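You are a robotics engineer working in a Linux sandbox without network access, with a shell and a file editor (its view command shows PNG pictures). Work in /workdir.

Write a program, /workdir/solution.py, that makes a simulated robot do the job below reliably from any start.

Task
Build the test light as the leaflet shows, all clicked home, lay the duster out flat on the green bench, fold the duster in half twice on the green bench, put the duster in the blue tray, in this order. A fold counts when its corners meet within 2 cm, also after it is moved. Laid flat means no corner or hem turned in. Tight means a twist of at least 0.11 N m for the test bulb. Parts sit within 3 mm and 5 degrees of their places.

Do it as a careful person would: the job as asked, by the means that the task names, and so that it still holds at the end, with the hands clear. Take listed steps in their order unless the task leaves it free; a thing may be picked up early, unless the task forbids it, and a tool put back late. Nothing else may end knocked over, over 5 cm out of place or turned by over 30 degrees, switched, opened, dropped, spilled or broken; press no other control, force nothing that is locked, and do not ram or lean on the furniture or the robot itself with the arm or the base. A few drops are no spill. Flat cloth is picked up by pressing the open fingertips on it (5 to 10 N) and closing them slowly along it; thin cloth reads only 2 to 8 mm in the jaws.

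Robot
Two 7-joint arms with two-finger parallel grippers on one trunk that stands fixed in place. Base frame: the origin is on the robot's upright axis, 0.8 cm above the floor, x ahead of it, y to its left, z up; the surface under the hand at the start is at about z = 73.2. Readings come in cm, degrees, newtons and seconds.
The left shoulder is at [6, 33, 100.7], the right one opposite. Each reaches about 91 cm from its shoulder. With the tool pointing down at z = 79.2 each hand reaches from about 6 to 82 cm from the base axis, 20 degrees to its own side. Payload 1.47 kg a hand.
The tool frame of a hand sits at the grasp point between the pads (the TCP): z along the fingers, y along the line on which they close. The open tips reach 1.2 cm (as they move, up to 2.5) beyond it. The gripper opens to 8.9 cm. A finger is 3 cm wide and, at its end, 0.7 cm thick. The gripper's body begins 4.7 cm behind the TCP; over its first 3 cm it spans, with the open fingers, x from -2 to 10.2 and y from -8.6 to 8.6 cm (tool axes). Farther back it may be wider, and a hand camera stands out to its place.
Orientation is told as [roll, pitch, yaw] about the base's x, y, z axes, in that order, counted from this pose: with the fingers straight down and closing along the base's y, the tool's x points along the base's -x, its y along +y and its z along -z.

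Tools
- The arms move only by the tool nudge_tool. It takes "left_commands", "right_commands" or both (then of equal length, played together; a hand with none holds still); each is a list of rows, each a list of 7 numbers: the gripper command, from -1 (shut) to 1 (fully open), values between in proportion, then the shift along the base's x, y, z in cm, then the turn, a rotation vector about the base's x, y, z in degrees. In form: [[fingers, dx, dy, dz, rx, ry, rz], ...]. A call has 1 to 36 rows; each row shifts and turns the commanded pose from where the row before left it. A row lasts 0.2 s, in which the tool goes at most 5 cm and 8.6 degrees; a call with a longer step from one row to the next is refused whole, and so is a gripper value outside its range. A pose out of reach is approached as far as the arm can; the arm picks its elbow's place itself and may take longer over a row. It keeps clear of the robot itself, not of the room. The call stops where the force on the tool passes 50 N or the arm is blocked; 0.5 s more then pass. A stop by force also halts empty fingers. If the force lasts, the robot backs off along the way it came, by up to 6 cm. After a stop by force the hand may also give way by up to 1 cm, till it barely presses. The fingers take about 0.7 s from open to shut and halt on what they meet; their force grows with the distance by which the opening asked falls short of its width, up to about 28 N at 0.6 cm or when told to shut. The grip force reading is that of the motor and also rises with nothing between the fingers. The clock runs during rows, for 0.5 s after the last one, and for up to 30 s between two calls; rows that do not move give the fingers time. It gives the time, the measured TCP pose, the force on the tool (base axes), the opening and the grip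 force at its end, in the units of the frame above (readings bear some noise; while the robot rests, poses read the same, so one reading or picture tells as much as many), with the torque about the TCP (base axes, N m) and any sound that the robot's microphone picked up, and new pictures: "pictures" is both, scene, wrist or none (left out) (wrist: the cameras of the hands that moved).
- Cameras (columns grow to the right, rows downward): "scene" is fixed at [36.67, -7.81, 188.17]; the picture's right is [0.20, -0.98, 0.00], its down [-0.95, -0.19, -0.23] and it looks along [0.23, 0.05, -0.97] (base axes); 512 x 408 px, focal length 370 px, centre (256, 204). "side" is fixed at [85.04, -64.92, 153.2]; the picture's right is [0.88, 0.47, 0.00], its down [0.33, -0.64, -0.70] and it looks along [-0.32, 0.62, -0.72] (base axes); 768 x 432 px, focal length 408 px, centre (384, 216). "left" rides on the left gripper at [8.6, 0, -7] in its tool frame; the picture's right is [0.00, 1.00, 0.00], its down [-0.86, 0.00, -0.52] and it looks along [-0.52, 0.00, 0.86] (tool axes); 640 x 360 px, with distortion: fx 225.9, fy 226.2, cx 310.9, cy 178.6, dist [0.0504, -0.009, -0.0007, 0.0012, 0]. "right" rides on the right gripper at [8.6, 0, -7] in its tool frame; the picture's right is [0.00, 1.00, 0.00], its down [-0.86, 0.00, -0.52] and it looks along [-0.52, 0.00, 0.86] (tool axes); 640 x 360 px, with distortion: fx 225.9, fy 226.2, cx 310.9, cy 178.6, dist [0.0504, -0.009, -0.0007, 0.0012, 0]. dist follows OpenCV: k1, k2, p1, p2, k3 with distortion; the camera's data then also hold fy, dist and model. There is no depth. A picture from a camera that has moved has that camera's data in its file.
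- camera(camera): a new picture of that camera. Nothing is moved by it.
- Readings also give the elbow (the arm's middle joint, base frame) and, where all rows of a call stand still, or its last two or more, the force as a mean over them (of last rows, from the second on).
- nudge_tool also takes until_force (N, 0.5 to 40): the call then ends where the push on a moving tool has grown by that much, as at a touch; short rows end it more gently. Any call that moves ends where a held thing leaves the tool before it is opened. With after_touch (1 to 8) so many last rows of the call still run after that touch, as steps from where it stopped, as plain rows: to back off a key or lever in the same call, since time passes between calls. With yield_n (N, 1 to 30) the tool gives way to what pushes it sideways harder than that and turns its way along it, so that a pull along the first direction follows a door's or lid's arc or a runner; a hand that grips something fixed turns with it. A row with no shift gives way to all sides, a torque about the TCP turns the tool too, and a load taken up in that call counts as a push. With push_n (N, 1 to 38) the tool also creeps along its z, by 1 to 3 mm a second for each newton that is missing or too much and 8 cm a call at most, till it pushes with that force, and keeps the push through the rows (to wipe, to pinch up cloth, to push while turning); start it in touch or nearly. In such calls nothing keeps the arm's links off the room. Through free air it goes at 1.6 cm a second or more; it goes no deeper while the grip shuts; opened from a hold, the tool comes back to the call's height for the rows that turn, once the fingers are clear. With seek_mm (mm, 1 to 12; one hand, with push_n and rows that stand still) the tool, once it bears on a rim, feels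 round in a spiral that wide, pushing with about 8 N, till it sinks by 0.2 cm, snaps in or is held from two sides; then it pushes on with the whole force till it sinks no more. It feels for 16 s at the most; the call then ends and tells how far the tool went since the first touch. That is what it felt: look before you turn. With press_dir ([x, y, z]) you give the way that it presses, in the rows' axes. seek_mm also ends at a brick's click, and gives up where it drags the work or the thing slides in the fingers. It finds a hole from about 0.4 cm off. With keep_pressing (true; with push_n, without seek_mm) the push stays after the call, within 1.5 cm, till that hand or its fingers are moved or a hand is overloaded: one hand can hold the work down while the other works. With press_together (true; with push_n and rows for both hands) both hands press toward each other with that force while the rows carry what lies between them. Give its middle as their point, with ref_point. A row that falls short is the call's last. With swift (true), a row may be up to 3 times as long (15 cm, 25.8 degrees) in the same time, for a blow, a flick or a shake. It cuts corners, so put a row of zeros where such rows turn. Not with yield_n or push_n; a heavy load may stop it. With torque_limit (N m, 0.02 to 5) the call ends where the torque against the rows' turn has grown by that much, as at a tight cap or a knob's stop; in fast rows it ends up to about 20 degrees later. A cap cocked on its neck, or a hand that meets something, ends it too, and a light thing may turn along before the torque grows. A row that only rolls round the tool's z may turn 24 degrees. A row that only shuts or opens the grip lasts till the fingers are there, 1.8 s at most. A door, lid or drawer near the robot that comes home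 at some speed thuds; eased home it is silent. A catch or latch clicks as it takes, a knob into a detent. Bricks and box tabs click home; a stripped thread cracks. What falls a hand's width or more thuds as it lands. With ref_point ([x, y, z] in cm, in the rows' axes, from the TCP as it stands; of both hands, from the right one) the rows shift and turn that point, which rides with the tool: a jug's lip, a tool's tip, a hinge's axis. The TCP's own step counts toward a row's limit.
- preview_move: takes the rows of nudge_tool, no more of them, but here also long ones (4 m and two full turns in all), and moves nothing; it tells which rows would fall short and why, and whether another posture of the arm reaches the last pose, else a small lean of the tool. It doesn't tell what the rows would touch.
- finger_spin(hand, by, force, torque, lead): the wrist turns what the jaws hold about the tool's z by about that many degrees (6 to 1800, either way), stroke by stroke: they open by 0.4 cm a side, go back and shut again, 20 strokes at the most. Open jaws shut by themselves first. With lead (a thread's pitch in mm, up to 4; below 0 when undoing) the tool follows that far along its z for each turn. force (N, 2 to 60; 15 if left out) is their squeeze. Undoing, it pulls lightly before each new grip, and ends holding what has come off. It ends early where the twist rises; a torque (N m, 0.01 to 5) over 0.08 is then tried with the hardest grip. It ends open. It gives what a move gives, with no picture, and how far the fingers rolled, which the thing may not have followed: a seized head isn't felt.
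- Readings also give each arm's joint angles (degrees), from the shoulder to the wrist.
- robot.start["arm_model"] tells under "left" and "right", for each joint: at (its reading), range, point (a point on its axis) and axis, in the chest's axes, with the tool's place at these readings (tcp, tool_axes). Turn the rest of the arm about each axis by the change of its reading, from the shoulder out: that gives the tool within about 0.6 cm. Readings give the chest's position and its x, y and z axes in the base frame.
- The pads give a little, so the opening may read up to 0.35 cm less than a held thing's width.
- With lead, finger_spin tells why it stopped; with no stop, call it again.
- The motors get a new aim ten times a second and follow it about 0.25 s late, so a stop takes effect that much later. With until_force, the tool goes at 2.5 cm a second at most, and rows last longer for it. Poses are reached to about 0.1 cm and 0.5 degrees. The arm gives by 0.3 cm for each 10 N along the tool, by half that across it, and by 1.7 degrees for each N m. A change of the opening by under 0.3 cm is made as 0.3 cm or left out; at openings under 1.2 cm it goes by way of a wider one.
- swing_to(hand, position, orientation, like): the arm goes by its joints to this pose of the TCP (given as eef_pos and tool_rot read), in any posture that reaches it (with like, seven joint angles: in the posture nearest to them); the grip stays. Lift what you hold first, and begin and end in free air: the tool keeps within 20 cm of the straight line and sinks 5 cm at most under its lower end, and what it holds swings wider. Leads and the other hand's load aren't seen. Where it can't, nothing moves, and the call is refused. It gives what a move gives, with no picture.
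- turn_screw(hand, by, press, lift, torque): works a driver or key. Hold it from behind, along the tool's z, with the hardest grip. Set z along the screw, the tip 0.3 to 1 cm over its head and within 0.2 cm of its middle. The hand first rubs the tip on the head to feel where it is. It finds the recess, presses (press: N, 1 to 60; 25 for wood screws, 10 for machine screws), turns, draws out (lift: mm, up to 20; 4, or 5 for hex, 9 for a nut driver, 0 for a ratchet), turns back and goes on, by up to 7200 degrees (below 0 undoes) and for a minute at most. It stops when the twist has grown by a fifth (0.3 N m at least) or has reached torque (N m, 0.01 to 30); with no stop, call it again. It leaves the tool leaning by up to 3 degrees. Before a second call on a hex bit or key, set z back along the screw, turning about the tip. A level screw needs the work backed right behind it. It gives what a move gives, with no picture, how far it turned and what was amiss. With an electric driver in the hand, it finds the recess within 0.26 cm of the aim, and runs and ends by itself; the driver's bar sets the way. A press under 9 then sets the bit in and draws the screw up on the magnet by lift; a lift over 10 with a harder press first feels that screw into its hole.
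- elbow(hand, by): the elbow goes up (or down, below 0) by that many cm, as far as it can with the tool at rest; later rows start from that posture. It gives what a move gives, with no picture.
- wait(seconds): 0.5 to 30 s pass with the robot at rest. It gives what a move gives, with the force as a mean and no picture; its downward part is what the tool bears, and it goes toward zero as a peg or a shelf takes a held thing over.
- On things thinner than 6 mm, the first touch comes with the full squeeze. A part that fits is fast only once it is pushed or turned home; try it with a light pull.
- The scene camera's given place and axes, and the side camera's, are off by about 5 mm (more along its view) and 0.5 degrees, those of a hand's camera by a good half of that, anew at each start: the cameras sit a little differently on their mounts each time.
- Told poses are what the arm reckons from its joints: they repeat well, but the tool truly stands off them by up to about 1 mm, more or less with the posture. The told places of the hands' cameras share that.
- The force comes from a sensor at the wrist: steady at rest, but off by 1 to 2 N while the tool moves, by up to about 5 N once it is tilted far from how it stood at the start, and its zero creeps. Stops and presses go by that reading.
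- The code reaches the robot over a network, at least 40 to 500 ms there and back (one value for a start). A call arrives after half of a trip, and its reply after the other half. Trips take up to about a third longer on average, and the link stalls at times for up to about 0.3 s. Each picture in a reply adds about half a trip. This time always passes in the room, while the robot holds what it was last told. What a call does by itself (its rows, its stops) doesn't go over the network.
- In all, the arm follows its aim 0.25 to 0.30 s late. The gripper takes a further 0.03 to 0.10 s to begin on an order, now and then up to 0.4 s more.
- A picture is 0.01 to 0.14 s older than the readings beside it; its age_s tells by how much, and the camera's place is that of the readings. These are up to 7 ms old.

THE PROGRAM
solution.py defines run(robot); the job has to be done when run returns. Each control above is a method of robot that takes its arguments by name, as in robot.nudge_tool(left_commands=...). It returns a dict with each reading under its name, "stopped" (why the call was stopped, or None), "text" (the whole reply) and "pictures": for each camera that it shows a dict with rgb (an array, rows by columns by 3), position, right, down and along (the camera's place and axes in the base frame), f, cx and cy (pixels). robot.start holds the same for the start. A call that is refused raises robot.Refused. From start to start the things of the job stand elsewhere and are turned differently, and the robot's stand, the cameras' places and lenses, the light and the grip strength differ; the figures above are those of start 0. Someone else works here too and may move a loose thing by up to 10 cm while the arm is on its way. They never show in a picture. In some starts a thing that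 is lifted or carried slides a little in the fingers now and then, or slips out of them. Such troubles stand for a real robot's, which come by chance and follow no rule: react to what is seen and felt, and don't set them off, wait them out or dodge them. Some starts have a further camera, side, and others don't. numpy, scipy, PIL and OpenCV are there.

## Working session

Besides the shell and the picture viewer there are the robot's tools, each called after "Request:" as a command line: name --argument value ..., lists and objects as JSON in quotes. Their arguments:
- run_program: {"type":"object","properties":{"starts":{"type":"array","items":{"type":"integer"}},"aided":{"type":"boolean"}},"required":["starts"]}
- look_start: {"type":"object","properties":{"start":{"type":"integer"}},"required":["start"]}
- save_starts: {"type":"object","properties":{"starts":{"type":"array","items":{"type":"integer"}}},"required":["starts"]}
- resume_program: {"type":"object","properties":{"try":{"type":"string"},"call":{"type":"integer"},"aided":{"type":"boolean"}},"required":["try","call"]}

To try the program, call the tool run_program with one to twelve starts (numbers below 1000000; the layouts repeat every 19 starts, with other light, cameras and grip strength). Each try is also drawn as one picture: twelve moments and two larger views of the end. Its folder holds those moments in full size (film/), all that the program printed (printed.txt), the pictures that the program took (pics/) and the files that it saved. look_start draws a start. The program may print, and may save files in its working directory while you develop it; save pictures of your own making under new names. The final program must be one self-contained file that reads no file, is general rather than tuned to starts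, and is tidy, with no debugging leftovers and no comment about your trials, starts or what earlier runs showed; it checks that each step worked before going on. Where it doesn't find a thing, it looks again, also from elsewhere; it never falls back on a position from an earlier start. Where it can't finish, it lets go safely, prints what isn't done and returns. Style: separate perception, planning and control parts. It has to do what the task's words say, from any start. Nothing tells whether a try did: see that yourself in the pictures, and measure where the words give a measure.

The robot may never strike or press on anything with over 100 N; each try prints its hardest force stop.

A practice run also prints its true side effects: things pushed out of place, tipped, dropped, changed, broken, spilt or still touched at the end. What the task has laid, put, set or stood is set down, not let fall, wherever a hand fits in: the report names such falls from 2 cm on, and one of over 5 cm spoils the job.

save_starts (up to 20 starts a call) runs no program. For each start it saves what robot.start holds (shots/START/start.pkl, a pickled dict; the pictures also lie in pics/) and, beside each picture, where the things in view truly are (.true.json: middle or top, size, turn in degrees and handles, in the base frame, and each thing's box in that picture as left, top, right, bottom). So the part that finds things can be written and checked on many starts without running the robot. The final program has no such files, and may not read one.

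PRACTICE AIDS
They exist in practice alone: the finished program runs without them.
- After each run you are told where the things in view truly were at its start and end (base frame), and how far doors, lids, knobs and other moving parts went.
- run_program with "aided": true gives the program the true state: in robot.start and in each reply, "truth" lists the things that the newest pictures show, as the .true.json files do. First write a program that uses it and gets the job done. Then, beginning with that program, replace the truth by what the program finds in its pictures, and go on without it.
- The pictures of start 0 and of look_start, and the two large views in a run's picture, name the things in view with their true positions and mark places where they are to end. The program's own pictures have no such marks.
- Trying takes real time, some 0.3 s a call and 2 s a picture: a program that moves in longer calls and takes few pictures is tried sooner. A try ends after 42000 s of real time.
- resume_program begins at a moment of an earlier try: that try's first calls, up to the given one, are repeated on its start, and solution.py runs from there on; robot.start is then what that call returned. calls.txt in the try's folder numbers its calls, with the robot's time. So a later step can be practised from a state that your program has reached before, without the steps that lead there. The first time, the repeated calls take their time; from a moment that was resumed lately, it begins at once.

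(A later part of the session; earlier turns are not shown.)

```bash
cd /workdir && cat > /tmp/new55.py <<'E'
@dataclass
class Scoop:
    """How a hand takes a hem that juts over the bench's front edge.

    Its lower finger dips below the edge, meets the hem and turns it up, so that the fingers take all layers by their faces.
    The hand stands `aside` of the hem's middle, its camera is `facing` to the left or right, and it is rolled to the left.
    A station gives the lower fingertip's run from the hem into the duster, its height, the fingers' lean and their opening.
    """

    hand: object
    facing: int
    aside: float = 0
    lean: float = 20
    roll: float = 0

    OPENINGS = (8.8, 8.8, 8.8, 8.8, 1.3, 0, 0)

    def poses(self, hem, along, stations, way_up=1):
        """The tool poses for the stations; from its hem, the duster lies in the direction `along`."""
        runs, heights, leans, openings = np.transpose(stations)[..., None]
        left = way_up * heading(bearing(along) + 90)
        rotations = np.array([turn(at_height(-way_up * lean * left, 0)) for lean in leans])
        rotations = rotations @ attitude(bearing(self.facing * left), self.roll * left)
        across = rotations[:, :, 1] * np.sign(rotations[0, :2, 1] @ along)
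        tips = hem + at_height(runs * along + self.aside * left, 0) + heights * UP
        return tips_at(tips + across * openings / 2, rotations, openings)

    def rise(self, hem, along, onward=()):
        """The poses that take the hem and go on through the runs and heights."""
        dip = max(0.5 + PAD_HALF_WIDTH * abs(heading(self.roll)[1]) - FULL_OPENING * heading(self.lean)[1], -2)
        runs, heights = (-0.8, -0.8, OVERHANG - 0.3, OVERHANG - 0.3, 2.9, 3.4, 3.5), (2, dip, dip, 1.3, 1.3, 1.3, 1.4)
        stations = zip(runs, heights, [self.lean] * 4 + [self.lean / 2] * 3, self.OPENINGS)
        return self.poses(hem, along, [*stations, *((*station, 0, 0) for station in onward)])


@dataclass
class Carry:
    """How the hands scoop up a hem and lay the duster down from it. Each station has a pose for each hand."""

    scoops: list
    rise: np.ndarray
    fall: np.ndarray
    hem: np.ndarray
    along: np.ndarray
    cost: float

    LEANS = np.array([30, 24, 18, 12, 6])

    @staticmethod
    def landing(lean, approach=()):
        return np.array([*((*station, 0.6 * lean, 0) for station in approach), (8.3, 8.8, 0.8 * lean, 0), (4.3, 5, lean, 0),
                         (2.3, 2.5, lean, 0), (2.1, 1, lean, 0), (0.9, 1, lean, 1.3), (-1.2, 1, lean, RELEASE_OPENING),
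                         (-0.5, 7, 0.7 * lean, RELEASE_OPENING)])


class FoldPlanner:
    """Plans the carries that begin at the bench's front edge, where the arms' stands are in the way."""

    def __init__(self, scene, hands):
        self.scene, self.hands, self.edge = scene, hands, scene.low[0] - OVERHANG
        self.spaces = {hand: self.space(hand) for hand in hands}

    def space(self, hand, more=()):
        arms = [apply(inverse(hand.frame), (STAND if other is hand else OTHER_ARM) + other.arm.shoulder) for other in self.hands]
        return self.scene.space(more=[*arms, *more])

    def best(self, hand, options, costs, opening):
        """The cheapest of the options that the hand can follow, and its cost."""
        costs = np.where([keeps_off_stops(hand, poses[:, :3, 3], bearing(poses[:, :3, 0])) for poses in options], costs, np.inf)
        choice, cost = self.spaces[hand].best(hand, options, costs, opening, 0.25, 0.7)
        return choice or 0, cost

    def carry(self, scoops, ends, onward, approach, landings):
        """The easiest carry, or None. The runs and heights of `onward` and `approach` lead from the scoop to the landing.

        Each landing offers a place for the hem, the direction in which the duster lies from there, its way up and a cost.
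        """
        along, carries = unit(ends[1] - ends[0]), []
        rises = [scoop.rise((self.edge, ends[0, 1], 0), along, onward) for scoop in scoops]
        effort = sum(self.best(scoop.hand, [rise], 0, FULL_OPENING)[1] for scoop, rise in zip(scoops, rises))
        for hem, way, way_up, cost in landings if effort < np.inf else ():
            falls, cost = [], cost + effort + 1 - way_up * way @ along
            for scoop in scoops:
                options = [scoop.poses(hem, way, Carry.landing(lean, approach), way_up) for lean in Carry.LEANS]
                choice, cost = self.best(scoop.hand, options, cost + (30 - Carry.LEANS) ** 2 / 50, RELEASE_OPENING)
                falls.append(options[choice])
            carries.append(cost < np.inf and Carry(scoops, np.stack(rises, 1), np.stack(falls, 1), hem[:2], way, cost))
        return easiest(carries)

    def fold(self, scoops, ends, cost=0):
        """The hands take the near hem over to the far one. If that is far off, they draw the duster nearer as they rise."""
        back = unit(ends[0] - ends[1])
        return easiest(self.carry(scoops, ends, [(5.4 - pull / 2, 5), (8.5 - pull, 10), (13.7 - pull, 10.5)], [],
                                  [(at_height(ends[1] + max(pull - 2.3, 0) * back, 0), back, -1, cost + pull ** 2 / 30)])
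                       for pull in (0, 6, 10, 14))

    def first_fold(self, sides):
        """Each hand scoops as near to its corner as it can, wherever between the board and the tray that is easiest."""
        carries, room = [], sides[1] / 2 + 0.8
        for y in np.linspace(BOARD_SIZE[1] / 2 + room, apply(self.scene.tray, TRAY)[:, 1].min() - room, 3):
            hem, scoops, cost, partner = (self.edge, y, 0), [], 0, []
            for hand, side in zip(self.hands, (1, -1)):
                ways = list(itertools.product((1, -1), (1.3, 4, 6.5), (20, 15), (0, 10, -10, 17, -17, 24, -24, -30 * side)))
                offers = [Scoop(hand, facing, side * (sides[1] / 2 - inset), lean, roll) for facing, inset, lean, roll in ways]
                costs = [inset / 2 + (20 - lean) / 5 + roll ** 2 / 200 for _, inset, lean, roll in ways]
                options = [scoop.rise(hem, BACK)[::2] for scoop in offers]
                choice, _ = self.space(hand, partner).best(hand, options, costs, FULL_OPENING, 0.3)
                if choice is not None:
                    scoops, cost = scoops + [offers[choice]], cost + costs[choice]
                    partner = [apply(options[choice][-1], GRIPPER_SKIN)]
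            carries.append(len(scoops) == 2 and self.fold(scoops, np.array([hem[:2], hem[:2] + sides[0] * BACK]), cost))
        return easiest(carries)

    def second_fold(self, ends):
        return easiest(self.fold([Scoop(hand, facing)], ends) for hand in self.hands for facing in (1, -1))

    def stow(self, ends):
        """The hand beside the tray lays the folded duster in it with its crease first. Turning it over would shift its layers."""
        tray, size = self.scene.tray, DUSTER_SIDE / 2
        landings = [(at_height(tray[:2, 3] - (size / 2 - 1.3) * way, TRAY_FLOOR), way, way_up, 8 * (1 - way_up))
                    for way in heading(bearing(tray[:3, 0]) + np.arange(0, 360, 90)) for way_up in (1, -1)]
        return easiest(self.carry([Scoop(self.hands[0], facing)], ends, [(5.4, 5), (9, 10), (size, 17)],
                                  [(size, 17), (size, 13)], landings) for facing in (1, -1))

    def scooping_place(self, plan, size):
        """Where at the front edge the plan is easiest to carry out, for a duster of that length, even if it lies a little aside."""
        space, ys, costs = self.scene.space(), np.arange(0, self.scene.tray[1, 3], 2), []
        places = np.stack([np.full_like(ys, self.edge + size / 2), ys], 1)
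        body = grid((-size / 2, -DUSTER_SIDE / 4), (size / 2, DUSTER_SIDE / 4), 1)
        for place in places:
            is_free = space.tree.query(at_height(place + body, 0.5))[0].min() > 0.7
            carry = is_free and plan(place + np.outer((-size / 2, size / 2), BACK))
            costs.append(carry.cost if carry else 50 if is_free else 100)
        return places[1 + np.argmin(np.convolve(costs + np.abs(ys - ys.mean()) / 8, (1, 3, 1), "valid"))]

    def haul(self, carry, corners):
        """Stations that press on the open duster beside its near hem, and drag it to where the carry begins."""
        hem, along = corners[0].mean(0), heading(bearing(corners[0, 0] - corners[0, 1]) - 90)
        stations = []
        for scoop in carry.scoops:
            pressing = (OVERHANG + 1.1, PRESS_HEIGHT + PAD_HALF_WIDTH * abs(heading(scoop.roll)[1]), 0, TUG_OPENING)
            stations.append([scoop.poses(at_height(hem, 0), along, [pressing])[0],
                             scoop.poses((self.edge, carry.hem[1], 0), BACK, [pressing])[0]])
        return np.stack(stations, 1)


E
python - <<'E'
import sys; sys.path.insert(0,'dev')
from ed import *
block('55','@dataclass\nclass Carry',None,open('/tmp/new55.py').read())
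old=open('old/src_nip/55_fold.py').read(); block('55','def cloth_poses','def plan_tug',old[:old.index('def plan_tug')])
sub('10','HAND_ROOM = 12.1  # How far a gripper may reach toward the other one.\n','')
block('10','CORNER_INSET','OVERHANG','')
block('10','GRIP_DEPTH','PRESS_HEIGHT','')
block('10','def gripper_bulk','def box(','')
sub('10','''TRAY = slab(''','''OTHER_ARM = np.concatenate([STAND, skin([lathe((-16, 10.5), (14, 10.5))], 1.5)])
GRIPPER_SKIN = skin([box(*corners) * [1, side, 1] for corners in gripper_boxes(0) for side in (1, -1)], 1)
TRAY = slab(''')
sub('45','''        bulk, gaps = gripper_bulk(opening), []''','''        bulk = np.concatenate([box(*corners) * [1, side, 1] for corners in boxes[2:] for side in (1, -1)])
        gaps = []''')
sub('45','179 - joints[:, 3]','181 - joints[:, 3]')
sub('80','''folding_place(self.scene)''','''np.array([self.scene.low[0] + 21, (self.scene.tray[1, 3] - 1) / 2])''')
block('80','    def fold_first',None,'''    def fold_first(self, duster):
        """Both hands drag the flat duster to the front edge, scoop up its near corners and take them over to the far ones."""
        planner, corners = FoldPlanner(self.scene, self.cell.hands), duster.corners()
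        carry = planner.first_fold([length(np.diff(corners, axis=axis)).mean() for axis in (0, 1)])
        if not carry:
            raise Failure("the hands can't reach the duster's corners")
        team, haul, self.cell.parked = Team(*self.cell.hands), planner.haul(carry, corners), []
        for hand, pose in zip(team.hands, haul[0]):
            hand.travel(self.scene.space(), raised(pose, 4), TUG_OPENING)
        self.check_unmoved(self.hand, duster)
        team.slide(haul)
        team.move(raised(team.poses, 2.5))
        team.move(carry.rise[0], opening=FULL_OPENING)
        self.lift(team, carry)
        offsets = self.find_hem(team, carry, DUSTER_SIDE)
        skew = (offsets[0] - offsets[1]) @ carry.along / DUSTER_SIDE
        self.fold_over(team, carry, [offsets.mean(0) + scoop.aside * skew * carry.along for scoop in carry.scoops])

    def fold_second(self, duster):
        planner, lengthwise = FoldPlanner(self.scene, self.cell.hands), duster.axes(self.folds[0])[1]
        carry = self.prepare(duster, planner, planner.second_fold, [lengthwise, -lengthwise])
        if carry:
            team = self.pick_up(duster, carry)
            self.fold_over(team, carry, self.find_hem(team, carry, DUSTER_SIDE / 2).mean(0))

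    def stow(self, duster):
        planner = FoldPlanner(self.scene, self.cell.hands)
        carry = self.prepare(duster, planner, planner.stow, [duster.axes(fold)[0] for fold in self.folds])
        if carry:
            team = self.pick_up(duster, carry)
            self.last_seen = self.scene.tray[:2, 3]
            self.land(team, carry, (0, 0))

    def prepare(self, duster, planner, plan, ways):
        """The planned carry, if a hem juts over the front edge and one of the ways points to the back.

        Else the duster is turned where there is room for that, and slid to the edge.
        """
        angles, ends = -bearing(ways), duster.ends()
        is_ready = np.abs(angles).min() < 5 and abs(planner.edge + 0.2 - ends[0, 0]) < 0.45
        carry = is_ready and plan(ends)
        if not carry:
            space, place = self.scene.space(), planner.scooping_place(plan, length(np.subtract(*duster.ends(ways[0]))))
            way = [place] if np.abs(angles).min() < 10 else [(place[0] + 4, self.place[1]), place + (3, 0), place]
            poses, angle = plan_turn(space, self.hand, duster.middle, way, angles)
            self.drag(space, poses, TURN_OPENING)
            self.folds, self.last_seen = [heading(bearing(fold) + angle) for fold in self.folds], place
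        return carry

    def pick_up(self, duster, carry):
        team = Team(self.cell.use(carry.scoops[0].hand))
        team.hands[0].travel(self.scene.space(), carry.rise[0, 0], FULL_OPENING)
        self.check_unmoved(team.hands[0], duster)
        self.lift(team, carry)
        return team

    @staticmethod
    def lift(team, carry):
        """Scoops up the hem that juts over the front edge, and rises with it."""
        team.move(carry.rise[1], step=2)
        team.glide(carry.rise[2:], Scoop.OPENINGS[2:], 0.8)
        if min(hand.opening for hand in team.hands) < 0.1:
            raise Mishap("its hem wasn't caught")
        team.move(*carry.rise[len(Scoop.OPENINGS):], step=1.8)

    @staticmethod
    def find_hem(team, carry, width):
        """How far the left and the right corner of the hem that is on the bench lie from their planned places."""
        team.hands[0].rest()
        views, offsets = [hand.view() for hand in team.hands], []
        for view, side in zip((views[0], views[-1]), heading(bearing(carry.along) + (-90, 90))):
            place = carry.hem + side * width / 2
            outline = Outline.find([view], "yellow", 0.15, place - 14, place + 14)
            corner = outline and outline.corner_near(place, side - carry.along)
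            if corner is None:
                raise Mishap("it doesn't lie as it should")
            offsets.append(corner - place)
        return np.array(offsets)

    def fold_over(self, team, carry, offsets):
        self.folds.append(carry.along)
        self.last_seen = carry.hem + carry.along * DUSTER_SIDE / 4
        self.land(team, carry, offsets)

    @staticmethod
    def land(team, carry, offsets):
        stations = pose_of(at_height(offsets, 0)) @ carry.fall
        team.move(*stations[:-5], step=1.8)
        team.glide(stations[-5:], Carry.landing(0)[-5:, 3], 1.2)


''')
s=open('dev/trace.py').read()
s=s.replace("def hemlog(x,c,w):\n    C=corners(c.hands[0].frame)","def hemlog(x,t,c,w):\n    C=corners(t.hands[0].frame)").replace("for h in c.hands] if w>20","for h in t.hands] if w>20").replace("'  hem #%d'%_N[0],c.along.round(1)","'  hem #%d'%_N[0],c.hem.round()")
s=s.replace("log('  scoop #%d'%_N[0],h.side,h.opening,","log('  scoop #%d'%_N[0],h.side[0],*[k.opening for k in t.hands],").replace(",apply(inverse(h.pose),near(h)[0]).round(1)); cv2","); cv2").replace("    if step>1.5: log('  land',h.opening,'lean%d'%(180.5-tilt_of(h.pose)))\n","")
s=s.replace("after(Team,'glide',glided)","""after(Team,'glide',glided)
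def ds(c): return ' '.join('%s%s%.0f/%d/%d>%d'%(s.hand.side[0],'+-'[s.facing<0],s.aside,s.lean,s.roll,round(np.degrees(np.arctan2(p[:2,2]@c.along,-p[2,2])))) for s,p in zip(c.scoops,c.fall[-2]))+' w%.0f c%.0f'%(bearing(c.along),c.cost)
after_static(Folder,'lift',lambda x,t,c:log('  plan',ds(c)))""")
open('dev/trace.py','w').write(s)
E
cat > dev/fold1.py <<'E'
import sys; sys.path.insert(0,'dev'); from fold0 import *
def ds(c): return '---' if not c else ' '.join('%s%s%.0f/%d/%d>%d'%(s.hand.side[0],'+-'[s.facing<0],abs(s.aside),s.lean,s.roll,round(np.degrees(np.arctan2(p[:2,2]@c.along,-p[2,2])))) for s,p in zip(c.scoops,c.fall[-2]))+' %.0f,%.0f w%.0f c%.0f'%(*c.hem,bearing(c.along),c.cost)
def real(k):
    C,S=setup(k); F=sorted(glob.glob('runs/12[03]_start%d/c*.state'%k))
    if F:
        d=pickle.load(open(F[-1],'rb')); S.low,S.high,S.clutter,S.tray=d['low'],d['high'],d['clutter'],d['tray']
    return C,S
if __name__=='__main__':
  for k in map(int,sys.argv[1:]):
    C,S=real(k); t=time.time(); P=FoldPlanner(S,C.hands); o=[ds(P.first_fold((27.4,27.4)))+' %.0fs'%(time.time()-t)]
    for plan,size in ((P.second_fold,27.2),(P.stow,13.6)):
        t=time.time(); p=P.scooping_place(plan,size); o.append('y%.0f %s %.0fs'%(p[1],ds(plan(p+np.outer((-size/2,size/2),BACK))),time.time()-t))
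    print('%2d'%k,' | '.join(o),flush=True)
E
./f1.sh
```

```text
 0 l+12/20/0>30 r+12/20/0>18 -4,31 w180 c11 1s | y28 l-0/20/0>24 3,28 w180 c1 2s | y26 l-0/20/0>24 -8,55 w-0 c1 2s
 1 --- 1s | y34 l+0/20/0>30 3,34 w180 c2 1s | y34 l+0/20/0>24 -8,54 w-0 c2 1s
 2 l+12/20/-17>24 r+12/20/0>24 -0,27 w180 c8 1s | y20 l-0/20/0>30 3,20 w180 c2 2s | y12 l-0/20/0>18 -8,54 w-0 c4 2s
 3 l+12/20/0>24 r+12/20/0>6 -8,24 w180 c22 1s | y28 l+0/20/0>24 -9,28 w180 c9 2s | y26 l+0/20/0>30 -8,55 w0 c2 2s
 4 l-12/20/17>30 r+12/20/17>30 3,30 w180 c6 1s | y26 l-0/20/0>30 3,26 w180 c1 2s | y24 l-0/20/0>24 3,54 w180 c3 2s
 5 --- 1s | y20 r+0/20/0>24 3,20 w180 c1 2s | y14 l-0/20/0>18 -8,55 w-0 c5 1s
 6 --- 1s | y24 l-0/20/0>30 3,24 w180 c1 2s | y24 l-0/20/0>30 -3,50 w90 c3 2s
 7 --- 1s | y20 l-0/20/0>30 3,20 w180 c0 1s | y20 l-0/20/0>30 -2,49 w90 c2 1s
 8 --- 1s | y22 l-0/20/0>30 3,22 w180 c1 2s | y22 l-0/20/0>18 -8,55 w-0 c4 2s
 9 l+12/20/0>30 r+12/20/0>18 -4,27 w180 c8 1s | y28 l-0/20/0>24 -1,28 w180 c3 2s | y28 l-0/20/0>24 -8,55 w0 c2 3s
10 l+12/20/-10>30 r+12/20/0>24 -5,27 w180 c6 1s | y26 l-0/20/0>24 3,26 w180 c1 2s | y26 l-0/20/0>24 -9,55 w0 c2 3s
11 l+12/20/-10>30 r+12/20/0>30 3,27 w180 c4 1s | y26 l-0/20/0>24 3,26 w180 c1 2s | y26 l-0/20/0>24 -9,55 w0 c2 3s
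12 --- 1s | y20 l-0/20/0>30 3,20 w180 c0 1s | y18 l-0/20/0>30 3,54 w180 c3 1s
13 l+12/20/-17>30 r+12/20/0>18 -8,27 w180 c14 1s | y20 l-0/20/0>30 3,20 w180 c1 2s | y18 l-0/20/0>24 -2,49 w90 c3 2s
14 l-12/20/0>30 r+12/20/0>24 3,27 w180 c3 0s | y30 l-0/20/0>24 3,30 w180 c1 2s | y26 l-0/20/0>24 -9,55 w0 c1 2s
15 l-12/20/0>30 r+12/20/0>18 -5,27 w180 c9 1s | y26 l-0/20/0>24 -1,26 w180 c2 2s | y26 l-0/20/0>24 -9,55 w0 c1 3s
16 --- 0s | y26 --- 1s | y4 l-0/20/0>30 3,54 w180 c4 1s
17 l+12/20/-10>30 r+12/20/0>24 -5,27 w180 c7 1s | y28 l-0/20/0>24 3,28 w180 c1 2s | y26 l-0/20/0>24 -9,55 w0 c1 2s
18 l+12/20/-10>30 r+12/20/0>24 -1,27 w180 c4 1s | y28 l-0/20/0>24 -1,28 w180 c2 2s | y26 l-0/20/0>24 -9,55 w0 c1 2s
```

```bash
cd /workdir && cat > /tmp/t6.py <<'E'
import sys; sys.path.insert(0,'dev'); from fold1 import *
for k in (1,5,6,7,8,16):
    C,S=real(k); P=FoldPlanner(S,C.hands); print('==',k,S.low[0],S.high[1])
    for y in (23.5,30.5):
      for hand,side in zip(C.hands,(1,-1)):
        if side<0 and k not in (1,16): continue
        o=[]
        for f,ins,lean,roll in itertools.product((1,-1),(1.3,4,6.5),(20,15),(0,10,-10,17,-17,24,-24,-30*side)):
            s=Scoop(hand,f,side*(13.7-ins),lean,roll); r=s.rise((P.edge,y,0),BACK)
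            c=P.spaces[hand].best(hand,[r],[0],8.8,.3)[1]
            if c<99: o.append((c+ins/2+(20-lean)/5+roll**2/200,'%s%d/%d/%d%s'%('+-'[f<0],ins,lean,roll,'' if P.fold([s],np.array([(P.edge,y),(P.edge+27.4,y)])) else '!')))
        print(y,hand.side[0],*[x[1] for x in sorted(o)[:7]])
E
python /tmp/t6.py
```

```text
== 1 -22.499999999999936 70.0
23.5 l +1/20/-10 +1/20/0 +1/20/-17 +1/15/-10 +1/15/0 +1/15/-17 +4/20/-10
23.5 r +1/15/17! +1/15/24! +1/15/30! -1/15/24! +4/15/30! +4/15/24! -4/15/24!
30.5 l +1/20/0! +1/20/-10! +1/15/0! +1/20/10! +1/15/-10! +1/20/-17! +4/20/0
30.5 r +1/15/30!
== 5 -22.29999999999996 68.0
23.5 l -6/15/24
30.5 l
== 6 -22.399999999999956 70.0
23.5 l -1/20/10 -1/20/17 -1/15/10 -4/20/10 -1/15/17 -4/20/17 -4/15/10
30.5 l -1/15/24 -4/15/17 +1/15/-24! -6/20/17 -6/15/10 -4/15/24 -6/15/17
== 7 -22.399999999999928 69.5
23.5 l -1/15/24! -6/20/17! -6/15/17! -4/15/24 -6/15/24
30.5 l
== 8 -22.399999999999963 67.0
23.5 l -1/15/17 -4/20/17 -4/15/10 -6/20/10 +4/20/-17 -1/15/24 -4/15/17
30.5 l +1/15/-17! +1/15/-24! -1/15/24 +4/15/-24 -4/15/24 -6/15/17 -6/15/24
== 16 -22.39999999999995 68.0
23.5 l
23.5 r +1/20/0 +1/20/-10 +1/20/10 +1/15/0 +4/20/0 +1/15/-10 +1/15/10
30.5 l +1/15/-24! +4/15/-24
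30.5 r +1/20/10 +1/15/0! +1/15/10 +1/20/17 +4/20/10 +1/15/17 -1/15/10
```

```bash
cd /workdir && cat > /tmp/new55.py <<'E'
    def taking(self, hem, along, onward=()):
        """The poses that take the hem and go on through the runs and heights."""
        dip = max(0.5 + PAD_HALF_WIDTH * abs(heading(self.roll)[1]) - FULL_OPENING * heading(self.lean)[1], -2)
        runs, heights = (-0.8, -0.8, OVERHANG - 0.3, OVERHANG - 0.3, 2.9, 3.4, 3.5), (2, dip, dip, 1.3, 1.3, 1.3, 1.4)
        stations = zip(runs, heights, [self.lean] * 4 + [self.lean / 2] * 3, self.OPENINGS)
        return self.poses(hem, along, [*stations, *((*station, 0, 0) for station in onward)])

    def landing(self, hem, along, way_up, lean, approach):
        """The poses that come through the runs and heights, lay the hem down and slip out from under it."""
        runs, heights = (8.3, 4.3, 2.3, 2.1, 0.9, -1.2, -0.5), (8.8, 5, 2.5, 1, 1, 1, 7)
        stations = zip(runs, heights, [0.8 * lean] + [lean] * 5 + [0.7 * lean], self.RELEASE)
        return self.poses(hem, along, [*((*station, 0.6 * lean, 0) for station in approach), *stations], way_up)

    def pressing(self, hem, along):
        """The pose in which the fingertips are about to press on the duster beside its hem."""
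        height = PRESS_HEIGHT + PAD_HALF_WIDTH * abs(heading(self.roll)[1])
        return self.poses(hem, along, [(OVERHANG + 1.1, height, 0, TUG_OPENING)])[0]


@dataclass
class Carry:
    """How the hands take a hem, their way from there, and how they lay the duster down. Each station has a pose for each hand."""

    scoops: list
    taking: np.ndarray
    way: np.ndarray
    landing: np.ndarray
    start: np.ndarray
    hem: np.ndarray
    along: np.ndarray
    cost: float


class FoldPlanner:
    """Plans the carries that begin at the bench's front edge, where the arms' stands are in the way."""

    LEANS = np.array([30, 24, 18, 12, 6])

    def __init__(self, scene, hands):
        self.scene, self.hands, self.edge = scene, hands, scene.low[0] - OVERHANG
        self.spaces = {hand: self.space(hand) for hand in hands}

    def space(self, hand, more=()):
        arms = [apply(inverse(hand.frame), (STAND if other is hand else OTHER_ARM) + other.arm.shoulder) for other in self.hands]
        return self.scene.space(more=[*arms, *more])

    def room(self, middle, sides):
        """How far a duster with these sides lies from the nearest obstacle."""
        body = grid(middle - np.divide(sides, 2), middle + np.divide(sides, 2), 1)
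        return self.spaces[self.hands[0]].tree.query(at_height(body, 0.5))[0].min()

    def scoop(self, hand, space, y, facings, asides=(0,)):
        """The easiest way for the hand to take a hem there, or None. The first of the `asides` is the best."""
        offers = [Scoop(hand, facing, aside, lean, roll, abs(aside - asides[0]) / 2 + (20 - lean) / 5 + roll ** 2 / 100)
                  for facing, aside, lean, roll in itertools.product(facings, asides, (20, 15), (0, 10, -10, 17, -17, 24, -24, 30, -30))]
        options = [offer.taking((self.edge, y, 0), BACK)[::2] for offer in offers]
        choice, _ = space.best(hand, options, [offer.cost for offer in offers], FULL_OPENING, 0.4)
        return None if choice is None else offers[choice]

    def best(self, hand, options, costs, opening, lowest=np.inf):
        """The cheapest of the options that the hand can follow, and its cost."""
        costs = np.where([keeps_off_stops(hand, poses[:, :3, 3], bearing(poses[:, :3, 0])) for poses in options], costs, np.inf)
        choice, cost = self.spaces[hand].best(hand, options, costs, opening, 0.2, 0.6, lowest)
        return (options[0], np.inf) if choice is None else (options[choice], cost)

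    def carry(self, scoops, ends, onward, approach, landings):
        """The easiest carry, or None. The runs and heights of `onward` and `approach` lead from the scoops to the landing.

        Each landing offers a place for the hem, the direction in which the duster lies from there, its way up and a cost.
        """
        if not all(scoops):
            return None
        start, along, best = np.array([self.edge, ends[0, 1], 0]), unit(ends[1] - ends[0]), None
        rises = [scoop.taking(start, along, onward) for scoop in scoops]
        effort = sum(self.best(scoop.hand, [rise], scoop.cost, FULL_OPENING)[1] for scoop, rise in zip(scoops, rises))
        for hem, way, way_up, cost in sorted(landings, key=lambda landing: landing[3]):
            paths, cost, lowest = [], cost + effort + 1 - way_up * way @ along, best.cost if best else np.inf
            for scoop, rise in zip(scoops, rises):
                if cost < lowest:
                    falls = [scoop.landing(hem, way, way_up, lean, approach) for lean in self.LEANS]
                    options = [np.concatenate([scoop.hand.way(rise[-1], fall[0], 9, 48)[11:-1:12], fall]) for fall in falls]
                    fall, cost = self.best(scoop.hand, options, cost + (30 - self.LEANS) ** 2 / 50, Scoop.RELEASE[-1], lowest)
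                    paths.append(np.concatenate([rise, fall[3:]]))
            if cost < lowest:
                legs = np.split(np.stack(paths, 1), [len(Scoop.OPENINGS), -len(Scoop.RELEASE)])
                best = Carry(scoops, *legs, start, hem[:2], way, cost)
        return best

    def first_fold(self, width):
        """Both hands let the duster hang from its near corners, lay its lower half down and bring their hem back over it."""
        limits = BOARD_SIZE[1] / 2 + width / 2 + 0.8, apply(self.scene.tray, TRAY)[:, 1].min() - width / 2 - 0.8
        hang, landings, carries = DUSTER_SIDE - GRIP_DEPTH, [], []
        approach = np.array([(0, 2.8), (0, 1.5), (4, -0.8), (8, -3.7), (15.5, -12.5)]) + (-HEM_RUN, hang)
        for way_up, depth, aside in itertools.product((1, -1), (10, 13, 16, 20, 24, 28), (0, -2, 2)):
            middle = np.array([self.scene.low[0] + depth, np.mean(limits) + aside])
            if self.room(middle, (width / 2 + 2, width)) > 0.5:
                landings.append((at_height(middle - way_up * BACK * width / 4, 0), way_up * BACK, way_up, depth / 8 + abs(aside)))
        for y in np.linspace(*limits, 3):
            asides, (left, right) = width / 2 - np.array([1.3, 4, 6.5]), self.hands
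            scoops = [self.scoop(left, self.spaces[left], y, (1, -1), asides)]
            if scoops[0]:
                beside = self.space(right, [apply(scoops[0].taking((self.edge, y, 0), BACK)[-1], GRIPPER_SKIN)])
                scoops.append(self.scoop(right, beside, y, (1, -1), -asides))
            carries.append(self.carry(scoops, np.array([(0, y), (1, y)]), [(7, 4), (12, 10)], approach, landings))
        return easiest(carries)

    def second_fold(self, ends):
        """One hand takes the strip's near end over to its far end. If that is far off, it draws the strip nearer as it rises."""
        back = unit(ends[0] - ends[1])
        scoops = [self.scoop(hand, self.spaces[hand], ends[0, 1], [facing]) for hand in self.hands for facing in (1, -1)]
        return easiest(self.carry([scoop], ends, [(5.4 - pull / 2, 5), (8.5 - pull, 10), (13.7 - pull, 10.5)], [],
                                  [(at_height(ends[1] + max(pull - 2.3, 0) * back, 0), back, -1, pull ** 2 / 30)])
                       for scoop in scoops for pull in (0, 6, 10, 14))

    def stow(self, ends):
        """The hand beside the tray lays the folded duster in it with its crease first. Turning it over would shift its layers."""
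        hand, tray, size = self.hands[0], self.scene.tray, DUSTER_SIDE / 2
        landings = [(at_height(tray[:2, 3] - (size / 2 - 1.3) * way, TRAY_FLOOR), way, way_up, 8 * (1 - way_up))
                    for way in heading(bearing(tray[:3, 0]) + np.arange(0, 360, 90)) for way_up in (1, -1)]
        return easiest(self.carry([self.scoop(hand, self.spaces[hand], ends[0, 1], [facing])], ends, [(5.4, 5), (9, 10), (size, 17)],
                                  [(size, 17), (size, 13)], landings) for facing in (1, -1))

    def scooping_place(self, plan, size):
        """Where at the front edge the plan is easiest to carry out, for a duster of that length, even if it lies a little aside."""
        ys, costs = np.arange(0, self.scene.tray[1, 3], 2), []
        places = np.stack([np.full_like(ys, self.edge + size / 2), ys], 1)
        for place in places:
            is_free = self.room(place, (size, DUSTER_SIDE / 2)) > 0.7
            carry = is_free and plan(place + np.outer((-size / 2, size / 2), BACK))
            costs.append(carry.cost if carry else 50 if is_free else 100)
        return places[1 + np.argmin(np.convolve(costs + np.abs(ys - ys.mean()) / 8, (1, 3, 1), "valid"))]


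E
python - <<'E'
import sys; sys.path.insert(0,'dev')
from ed import *
block('55','    def rise(self',None,open('/tmp/new55.py').read())
sub('55','''    aside: float = 0
    lean: float = 20
    roll: float = 0

    OPENINGS = (8.8, 8.8, 8.8, 8.8, 1.3, 0, 0)
''','''    aside: float
    lean: float
    roll: float
    cost: float

    OPENINGS, RELEASE = (8.8, 8.8, 8.8, 8.8, 1.3, 0, 0), (0, 0, 0, 0, 1.3, 3.6, 3.6)
''')
sub('10','TUG_OPENING, TURN_OPENING, RELEASE_OPENING = 1.5, 7.5, 3.6','TUG_OPENING, TURN_OPENING = 1.5, 7.5')
sub('10','PRESS_HEIGHT =','''GRIP_DEPTH = 2.2  # How much of the duster a scoop takes between the fingers.
HEM_RUN = 3.0  # How far the hands have gone when the lower hem of the hanging duster comes to rest.
PRESS_HEIGHT =''')
block('80','    def fold_first','    def prepare','''    def fold_first(self, duster):
        """Both hands drag the flat duster to the front edge and lift it. They swing it along briskly, so that its lower end trails."""
        near = duster.corners()[0]
        carry = FoldPlanner(self.scene, self.cell.hands).first_fold(length(near[0] - near[1]))
        if not carry:
            raise Failure("the hands can't reach the duster's corners")
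        team, self.cell.parked = Team(*self.cell.hands), []
        presses = [scoop.pressing(at_height(near.mean(0), 0), heading(bearing(near[0] - near[1]) - 90)) for scoop in carry.scoops]
        for hand, pose in zip(team.hands, presses):
            hand.travel(self.scene.space(), raised(pose, 4), TUG_OPENING)
        self.check_unmoved(self.hand, duster)
        team.slide([presses, [scoop.pressing(carry.start, BACK) for scoop in carry.scoops]])
        team.move(raised(team.poses, 2.5))
        team.move(carry.taking[0], opening=FULL_OPENING)
        self.take_hem(team, carry)
        team.move(*carry.way[:-3], step=2.5)
        team.move(*carry.way[-3:-1], step=4.99)
        team.move(carry.way[-1], step=1.8)
        offsets = self.find_hem(team, carry, DUSTER_SIDE)
        skew = (offsets[0] - offsets[1]) @ carry.along / DUSTER_SIDE
        self.fold_over(team, carry, [offsets.mean(0) + scoop.aside * skew * carry.along for scoop in carry.scoops])

    def fold_second(self, duster):
        planner, lengthwise = FoldPlanner(self.scene, self.cell.hands), duster.axes(self.folds[0])[1]
        carry = self.prepare(duster, planner, planner.second_fold, [lengthwise, -lengthwise])
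        if carry:
            team = self.pick_up(duster, carry)
            self.fold_over(team, carry, self.find_hem(team, carry, DUSTER_SIDE / 2).mean(0))

    def stow(self, duster):
        planner = FoldPlanner(self.scene, self.cell.hands)
        carry = self.prepare(duster, planner, planner.stow, [duster.axes(fold)[0] for fold in self.folds])
        if carry:
            team = self.pick_up(duster, carry)
            self.last_seen = self.scene.tray[:2, 3]
            team.glide(carry.landing, Scoop.RELEASE, 1.4)

''')
block('80','    def pick_up','    @staticmethod\n    def find_hem','''    def pick_up(self, duster, carry):
        hand = self.cell.use(carry.scoops[0].hand)
        hand.travel(self.scene.space(), carry.taking[0, 0], FULL_OPENING)
        self.check_unmoved(hand, duster)
        self.take_hem(Team(hand), carry)
        Team(hand).move(*carry.way, step=1.8)
        return Team(hand)

    @staticmethod
    def take_hem(team, carry):
        team.move(carry.taking[1], step=2)
        team.glide(carry.taking[2:], Scoop.OPENINGS[2:], 0.8)
        if min(hand.opening for hand in team.hands) < 0.1:
            raise Mishap("its hem wasn't caught")

''')
block('80','        self.land(team, carry, offsets)',None,'''        team.glide(pose_of(at_height(offsets, 0)) @ carry.landing, Scoop.RELEASE, 1.4)


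''')
sub('80','heading(bearing(carry.along) + (-90, 90)))','heading(bearing(carry.along) + (90, -90)) * np.sign(carry.along[0]))')
sub('dev/trace.py','c.fall[-2]','c.landing[-2]'); sub('dev/fold1.py','c.fall[-2]','c.landing[-2]'); sub('dev/trace.py',"'lift'","'take_hem'"); sub('dev/fold1.py','first_fold((27.4,27.4))','first_fold(27.4)')
E
./f1.sh
```

```text
 0 l+12/20/0>30 r+12/20/0>30 -13,27 w0 c3 1s | y28 l-0/20/0>24 3,28 w180 c1 4s | y26 l-0/20/0>24 -8,55 w-0 c1 3s
 1 l+12/20/0>30 r+12/15/17>30 -13,27 w0 c8 1s | y34 l+0/20/0>30 3,34 w180 c2 1s | y34 l+0/20/0>30 -8,54 w-0 c2 1s
 2 l+12/20/-10>30 r+12/20/0>30 -9,27 w0 c6 1s | y20 l-0/20/0>30 3,20 w180 c2 4s | y24 l-0/20/10>24 -8,54 w-0 c4 3s
 3 l+12/20/0>30 r+12/20/0>30 -19,27 w0 c1 0s | y28 l+0/20/0>24 -9,28 w180 c9 3s | y26 l+0/20/0>30 -8,55 w0 c2 1s
 4 l-12/20/10>30 r+12/20/10>30 -13,27 w0 c6 1s | y26 l-0/20/0>30 3,26 w180 c1 5s | y24 l-0/20/0>30 -3,49 w90 c3 2s
 5 --- 1s | y20 r+0/20/0>24 3,20 w180 c1 2s | y24 l-0/20/10>24 -8,55 w-0 c4 2s
 6 l-12/20/10>30 r+12/20/10>30 -9,27 w0 c7 2s | y24 l-0/20/0>30 3,24 w180 c1 3s | y24 l-0/20/0>30 -3,50 w90 c2 3s
 7 l-7/15/24>30 r-12/15/24>12 8,27 w-180 c27 2s | y20 l-0/20/0>30 3,20 w180 c0 3s | y14 l-0/20/0>30 -2,49 w90 c2 1s
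 8 l+12/15/-17>30 r+12/20/0>30 -9,27 w0 c8 1s | y22 l-0/20/0>30 3,22 w180 c1 4s | y30 l-0/20/10>24 -8,55 w-0 c4 3s
 9 l+12/20/0>30 r+12/20/0>30 -19,27 w0 c1 0s | y28 l-0/20/0>24 -1,28 w180 c3 3s | y28 l+0/20/0>30 -8,55 w0 c2 2s
10 l+12/20/0>30 r+12/20/0>30 -13,27 w0 c3 1s | y26 l-0/20/0>24 3,26 w180 c1 4s | y26 l-0/20/0>24 -9,55 w0 c2 3s
11 l+12/20/0>30 r+12/20/0>30 -6,27 w-180 c3 1s | y26 l-0/20/0>24 3,26 w180 c1 3s | y26 l-0/20/0>24 -9,55 w0 c2 3s
12 l-7/15/24>30 r-12/15/24>6 -6,29 w-180 c32 2s | y20 l-0/20/0>30 3,20 w180 c0 3s | y14 l-0/20/0>12 -8,54 w-0 c8 1s
13 l+12/20/-10>30 r+12/20/0>30 -13,27 w0 c5 1s | y20 l-0/20/0>30 3,20 w180 c1 4s | y26 l-0/20/10>24 -8,55 w0 c3 2s
14 l-12/20/0>30 r+12/20/0>30 -6,27 w-180 c2 0s | y30 l-0/20/0>24 3,30 w180 c1 3s | y26 l-0/20/0>24 -9,55 w0 c1 2s
15 l+12/20/0>30 r+12/20/0>30 -16,27 w0 c2 1s | y26 l-0/20/0>24 -1,26 w180 c2 4s | y26 l-0/20/0>24 -9,55 w0 c1 3s
16 l+12/15/-24>30 r+12/20/10>30 -9,27 w0 c12 1s | y20 l-0/15/24>30 -9,20 w180 c15 3s | y4 l-0/20/0>30 3,54 w180 c3 1s
17 l-12/20/0>30 r+12/20/0>30 -13,27 w0 c3 1s | y28 l-0/20/0>24 3,28 w180 c1 4s | y26 l-0/20/0>24 -9,55 w0 c1 2s
18 l+12/20/-10>30 r+12/20/0>30 -19,27 w0 c3 1s | y28 l-0/20/0>24 -1,28 w180 c2 4s | y26 l-0/20/0>24 -9,55 w0 c1 2s
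```

```bash
cd /workdir && python - <<'E'
import sys; sys.path.insert(0,'dev')
from ed import *
block('55','@dataclass\nclass Scoop','    def landing(','''@dataclass
class Scoop:
    """How a hand takes a hem that juts over the bench's front edge, `aside` of its middle, with the camera `facing` left or right.

    The lower finger dips below the edge, meets the hem and turns it up, so that the fingers take all layers by their faces.
    To spare its arm, the hand may dip a `shift` to the left and with a `roll`; it undoes both before it shuts with a `last_lean`.
    """

    hand: object
    aside: float
    facing: int
    shift: float
    roll: float
    lean: float
    last_lean: float

    OPENINGS, RELEASE = (8.8, 8.8, 8.8, 8.8, 2.6, 1.3, 0, 0), (0, 0, 0, 0, 1.3, 3.6, 3.6)

    @property
    def cost(self):
        return abs(self.shift) / 2 + self.roll ** 2 / 100 + (20 - self.lean) / 5 + (10 - self.last_lean) / 8

    def poses(self, hem, along, stations, way_up=1, dipping=0):
        """The tool poses for stations: the lower fingertip's run from the hem along the duster, its height, lean and opening."""
        runs, heights, leans, openings = np.transpose(stations)[..., None]
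        left, is_dipping = way_up * heading(bearing(along) + 90), np.arange(len(runs))[:, None] < dipping
        rotations = np.array([turn(at_height(-way_up * lean * left, 0)) @ attitude(bearing(self.facing * left), roll * left)
                              for lean, roll in zip(leans, self.roll * is_dipping)])
        across = rotations[:, :, 1] * np.sign(rotations[0, :2, 1] @ along)
        tips = hem + at_height(runs * along + (self.aside + self.shift * is_dipping) * left, 0) + heights * UP
        return tips_at(tips + across * openings / 2, rotations, openings)

    def taking(self, hem, along, onward=()):
        """The poses that take the hem and go on through the runs and heights."""
        dip = max(0.5 + PAD_HALF_WIDTH * abs(heading(self.roll)[1]) - FULL_OPENING * heading(self.lean)[1], -2)
        runs, heights = (-0.8, -0.8, OVERHANG - 0.3, OVERHANG - 0.3, 2.65, 2.9, 3.4, 3.5), (2, dip, dip, 1.3, 1.3, 1.3, 1.3, 1.4)
        stations = zip(runs, heights, [self.lean] * 4 + [self.last_lean] * 4, self.OPENINGS)
        return self.poses(hem, along, [*stations, *((*station, min(self.last_lean, 0), 0) for station in onward)], dipping=4)

''')
block('55','''        height = PRESS_HEIGHT + PAD''','@dataclass\nclass Carry','''        lean = min(self.last_lean, 0)
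        return self.poses(hem, along, [(OVERHANG + 1.1, PRESS_HEIGHT - 2.2 * heading(lean)[1], lean, TUG_OPENING)])[0]


''')
block('55','    def scoop(self','    def best(self','''    def scoop(self, hand, space, y, aside=0, facings=(1, -1)):
        """The easiest way for the hand to take a hem whose middle is there, or None."""
        shifts, rolls = np.unique(-np.sign(aside) * np.array([0, 3, 6])), (0, 10, -10, 17, -17, 24, -24)
        offers = [Scoop(hand, aside, *way) for way in itertools.product(facings, shifts, rolls, (20, 15), (10, 0, -12))]
        choice, _ = space.best(hand, [offer.taking((self.edge, y, 0), BACK)[[1, 3, -1]] for offer in offers],
                               [offer.cost for offer in offers], FULL_OPENING, 0.4)
        return None if choice is None else offers[choice]

''')
block('55','''            asides, (left, right) =''','''            carries.append(self.carry(scoops, np''','''            left, right = self.hands
            scoops = [self.scoop(left, self.spaces[left], y, width / 2 - CORNER_INSET)]
            if scoops[0]:
                beside = self.space(right, [apply(scoops[0].taking((self.edge, y, 0), BACK)[3], GRIPPER_SKIN)])
                scoops.append(self.scoop(right, beside, y, CORNER_INSET - width / 2))
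''')
sub('55','ends[0, 1], [facing])','ends[0, 1], 0, [facing])',0)
sub('10','GRIP_DEPTH =','CORNER_INSET = 1.3  # How far from its side the duster is held at a corner.\nGRIP_DEPTH =')
for f in ('dev/trace.py','dev/fold1.py'):
    sub(f,"%.0f/%d/%d>%d'","%.0f/%d/%d/%d>%d'"); sub(f,"s.lean,s.roll,","s.roll,s.lean,s.last_lean,"); sub(f,'s.aside','s.shift')
E
./f1.sh | cut -c1-170
```

```text
 0 l+0/0/20/10>30 r+0/0/20/10>30 -13,27 w0 c3 1s | y28 l-0/0/20/10>24 3,28 w180 c1 5s | y26 l-0/0/20/10>24 -8,55 w-0 c1 4s
 1 --- 1s | y34 l+0/0/20/10>30 3,34 w180 c2 2s | y34 l+0/0/20/10>30 -8,54 w-0 c2 2s
 2 l+0/-10/20/0>30 r+0/0/20/10>30 -5,27 w0 c7 1s | y20 l-0/0/20/10>30 3,20 w180 c2 3s | y12 l-0/0/20/10>18 -8,54 w-0 c4 3s
 3 l+0/0/20/10>30 r+0/0/20/10>30 -19,27 w0 c1 1s | y28 l+0/0/20/10>24 -9,28 w180 c9 3s | y26 l+0/0/20/10>30 -8,55 w0 c2 2s
 4 --- 1s | y26 l-0/0/20/10>30 3,26 w180 c1 5s | y24 l-0/0/20/10>30 -3,49 w90 c3 3s
 5 --- 2s | y20 r+0/0/20/10>24 3,20 w180 c1 3s | y14 l-0/0/20/10>18 -8,55 w-0 c5 2s
 6 l-0/10/20/0>30 r-0/17/20/10>24 -5,27 w0 c14 2s | y24 l-0/0/20/10>30 3,24 w180 c1 4s | y24 l-0/0/20/10>30 -3,50 w90 c2 2s
 7 --- 1s | y20 l-0/0/20/10>30 3,20 w180 c0 3s | y14 l-0/0/20/10>30 -2,49 w90 c2 2s
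 8 --- 1s | y22 l-0/0/20/10>30 3,22 w180 c1 4s | y22 l-0/0/20/10>18 -8,55 w-0 c4 3s
 9 l+0/0/20/10>30 r+0/0/20/10>30 -19,27 w0 c1 1s | y28 l-0/0/20/10>24 -1,28 w180 c3 4s | y28 l+0/0/20/10>30 -8,55 w0 c2 3s
10 l+0/0/20/10>30 r+0/0/20/10>30 -13,27 w0 c3 1s | y26 l-0/0/20/10>24 3,26 w180 c1 5s | y26 l-0/0/20/10>24 -9,55 w0 c2 3s
11 l+0/0/20/10>30 r+0/0/20/10>30 -6,27 w-180 c3 1s | y26 l-0/0/20/10>24 3,26 w180 c1 4s | y26 l-0/0/20/10>24 -9,55 w0 c2 3s
12 --- 0s | y20 l-0/0/20/10>30 3,20 w180 c0 4s | y14 l-0/0/20/10>12 -8,54 w-0 c8 2s
13 l+0/-10/20/10>30 r+0/0/20/10>30 -9,27 w0 c6 1s | y20 l-0/0/20/10>30 3,20 w180 c1 4s | y18 l-0/0/20/10>30 -2,49 w90 c2 2s
14 l-0/0/20/10>30 r+0/0/20/10>30 -6,27 w-180 c2 1s | y30 l-0/0/20/10>24 3,30 w180 c1 4s | y26 l-0/0/20/10>24 -9,55 w0 c1 3s
15 l+0/0/20/10>30 r+0/0/20/10>30 -16,27 w0 c2 1s | y26 l-0/0/20/10>24 -1,26 w180 c2 4s | y26 l-0/0/20/10>24 -9,55 w0 c1 3s
16 --- 1s | y22 l-0/24/15/-12>30 3,22 w180 c11 3s | y4 l-0/0/20/10>30 3,54 w180 c3 2s
17 l-0/0/20/10>30 r+0/0/20/10>30 -13,27 w0 c3 1s | y28 l-0/0/20/10>24 3,28 w180 c1 5s | y26 l-0/0/20/10>24 -9,55 w0 c1 3s
18 l-0/0/20/10>30 r+0/0/20/10>30 -13,27 w0 c3 1s | y28 l-0/0/20/10>24 -1,28 w180 c2 5s | y26 l-0/0/20/10>24 -9,55 w0 c1 3s
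```

```bash
cd /workdir && python - <<'E'
import sys; sys.path.insert(0,'dev')
from ed import *
block('55','    def scoop(self','    def best(self','''    def scoops(self, hand, y, aside=0):
        """The easiest ways for the hand to take a hem whose middle is there: one for each facing and roll."""
        shifts, rolls = np.unique(-np.sign(aside) * np.array([0, 3, 6])), (0, 10, -10, 17, -17, 24, -24)
        offers = [Scoop(hand, aside, *way) for way in itertools.product((1, -1), shifts, rolls, (20, 15), (10, 0, -12))]
        space, takings, found = self.spaces[hand], np.array([offer.taking((self.edge, y, 0), BACK) for offer in offers]), {}
        poses, which = np.unique(takings.reshape(-1, 4, 4), axis=0, return_inverse=True)
        costs = space.strain(hand, poses)[which.reshape(len(offers), -1)].max(1) + [offer.cost for offer in offers]
        for index in np.argsort(costs)[:np.isfinite(costs).sum()]:
            kind = offers[index].facing, offers[index].roll
            if kind not in found and space.clearance(takings[index], FULL_OPENING).min() > 0.3:
                found[kind] = offers[index]
                yield offers[index]

''')
block('55','''            left, right = self.hands
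            scoops =''','''    def second_fold''','''            aside = width / 2 - CORNER_INSET
            pairs = itertools.product(self.scoops(self.hands[0], y, aside), self.scoops(self.hands[1], y, -aside))
            for pair in itertools.islice(filter(keep_apart, sorted(pairs, key=lambda pair: pair[0].cost + pair[1].cost)), 2):
                carries.append(self.carry(pair, y, BACK, [(7, 4), (12, 10)], approach, landings))
        return easiest(carries)

''')
sub('55','''        scoops = [self.scoop(hand, self.spaces[hand], ends[0, 1], 0, [facing]) for hand in self.hands for facing in (1, -1)]
        return easiest(self.carry([scoop], ends,''','''        scoops = [scoop for hand in self.hands for scoop in itertools.islice(self.scoops(hand, ends[0, 1]), 2)]
        return easiest(self.carry([scoop], ends[0, 1], -back,''')
block('55','''        return easiest(self.carry([self.scoop(hand''','''    def scooping_place''','''        return easiest(self.carry([scoop], ends[0, 1], unit(ends[1] - ends[0]), [(5.4, 5), (9, 10), (size, 17)], [(size, 17), (size, 13)],
                                  landings) for scoop in itertools.islice(self.scoops(hand, ends[0, 1]), 2))

''')
sub('55','def carry(self, scoops, ends, onward','def carry(self, scoops, y, along, onward')
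sub('55','''        if not all(scoops):
            return None
        start, along, best = np.array([self.edge, ends[0, 1], 0]), unit(ends[1] - ends[0]), None''','''        start, best = np.array([self.edge, y, 0]), None''')
block('55','''        self.spaces = {hand''','''    def room(''','''        self.spaces = {hand: scene.space(more=[apply(inverse(hand.frame), (STAND if other is hand else OTHER_ARM) + other.arm.shoulder)
                                               for other in hands]) for hand in hands}

''')
sub('55','''@dataclass
class Carry''','''def keep_apart(scoops):
    """Whether two hands keep clear of each other while they take a hem."""
    lefts, rights = (scoop.taking((0, 0, 0), BACK)[3::4] for scoop in scoops)
    return all(Space(apply(left, GRIPPER_SKIN), np.inf).clearance([right], 0)[0] > 0.5 for left, right in zip(lefts, rights))


@dataclass
class Carry''')
E
./f1.sh | cut -c1-170 | grep -E '^( 1| 2| 4| 5| 6| 7| 8|12|13|16)'
```

```text
 1 --- 1s | y34 l+0/0/20/10>30 3,34 w180 c2 2s | y34 l+0/0/20/10>30 -8,54 w-0 c2 2s
 2 l+0/-10/20/0>30 r+0/0/20/10>30 -5,27 w0 c7 3s | y20 l-0/0/20/10>30 3,20 w180 c2 4s | y12 l-0/0/20/10>18 -8,54 w-0 c4 4s
 4 l-0/10/20/10>30 r+0/10/20/10>30 -6,27 w-180 c5 1s | y26 l-0/0/20/10>30 3,26 w180 c1 5s | y24 l-0/0/20/10>30 -3,49 w90 c3 3s
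 5 --- 1s | y20 r+0/0/20/10>24 3,20 w180 c1 4s | y14 l-0/0/20/10>18 -8,55 w-0 c5 3s
 6 l-0/10/20/0>30 r+0/10/20/10>24 -6,27 w-180 c8 4s | y24 l-0/0/20/10>30 3,24 w180 c1 5s | y24 l-0/0/20/10>30 -3,50 w90 c2 3s
 7 l-0/24/15/-12>30 r+0/10/20/10>24 -3,27 w-180 c14 4s | y20 l-0/0/20/10>30 3,20 w180 c0 3s | y14 l-0/0/20/10>30 -2,49 w90 c2 2s
 8 l+0/-17/15/0>30 r+0/0/20/10>30 -5,27 w0 c10 3s | y22 l-0/0/20/10>30 3,22 w180 c1 5s | y22 l-0/0/20/10>18 -8,55 w-0 c4 4s
12 --- 1s | y20 l-0/0/20/10>30 3,20 w180 c0 3s | y14 l-0/0/20/10>12 -8,54 w-0 c8 2s
13 l+0/-10/20/10>30 r+0/0/20/10>30 -9,27 w0 c6 3s | y20 l-0/0/20/10>30 3,20 w180 c1 4s | y18 l-0/0/20/10>30 -2,49 w90 c2 3s
16 l+0/-24/15/-12>30 r+0/0/20/10>30 -5,27 w0 c17 3s | y20 l-0/24/15/-12>30 3,20 w180 c11 3s | y4 l-0/0/20/10>30 3,54 w180 c3 2s
```

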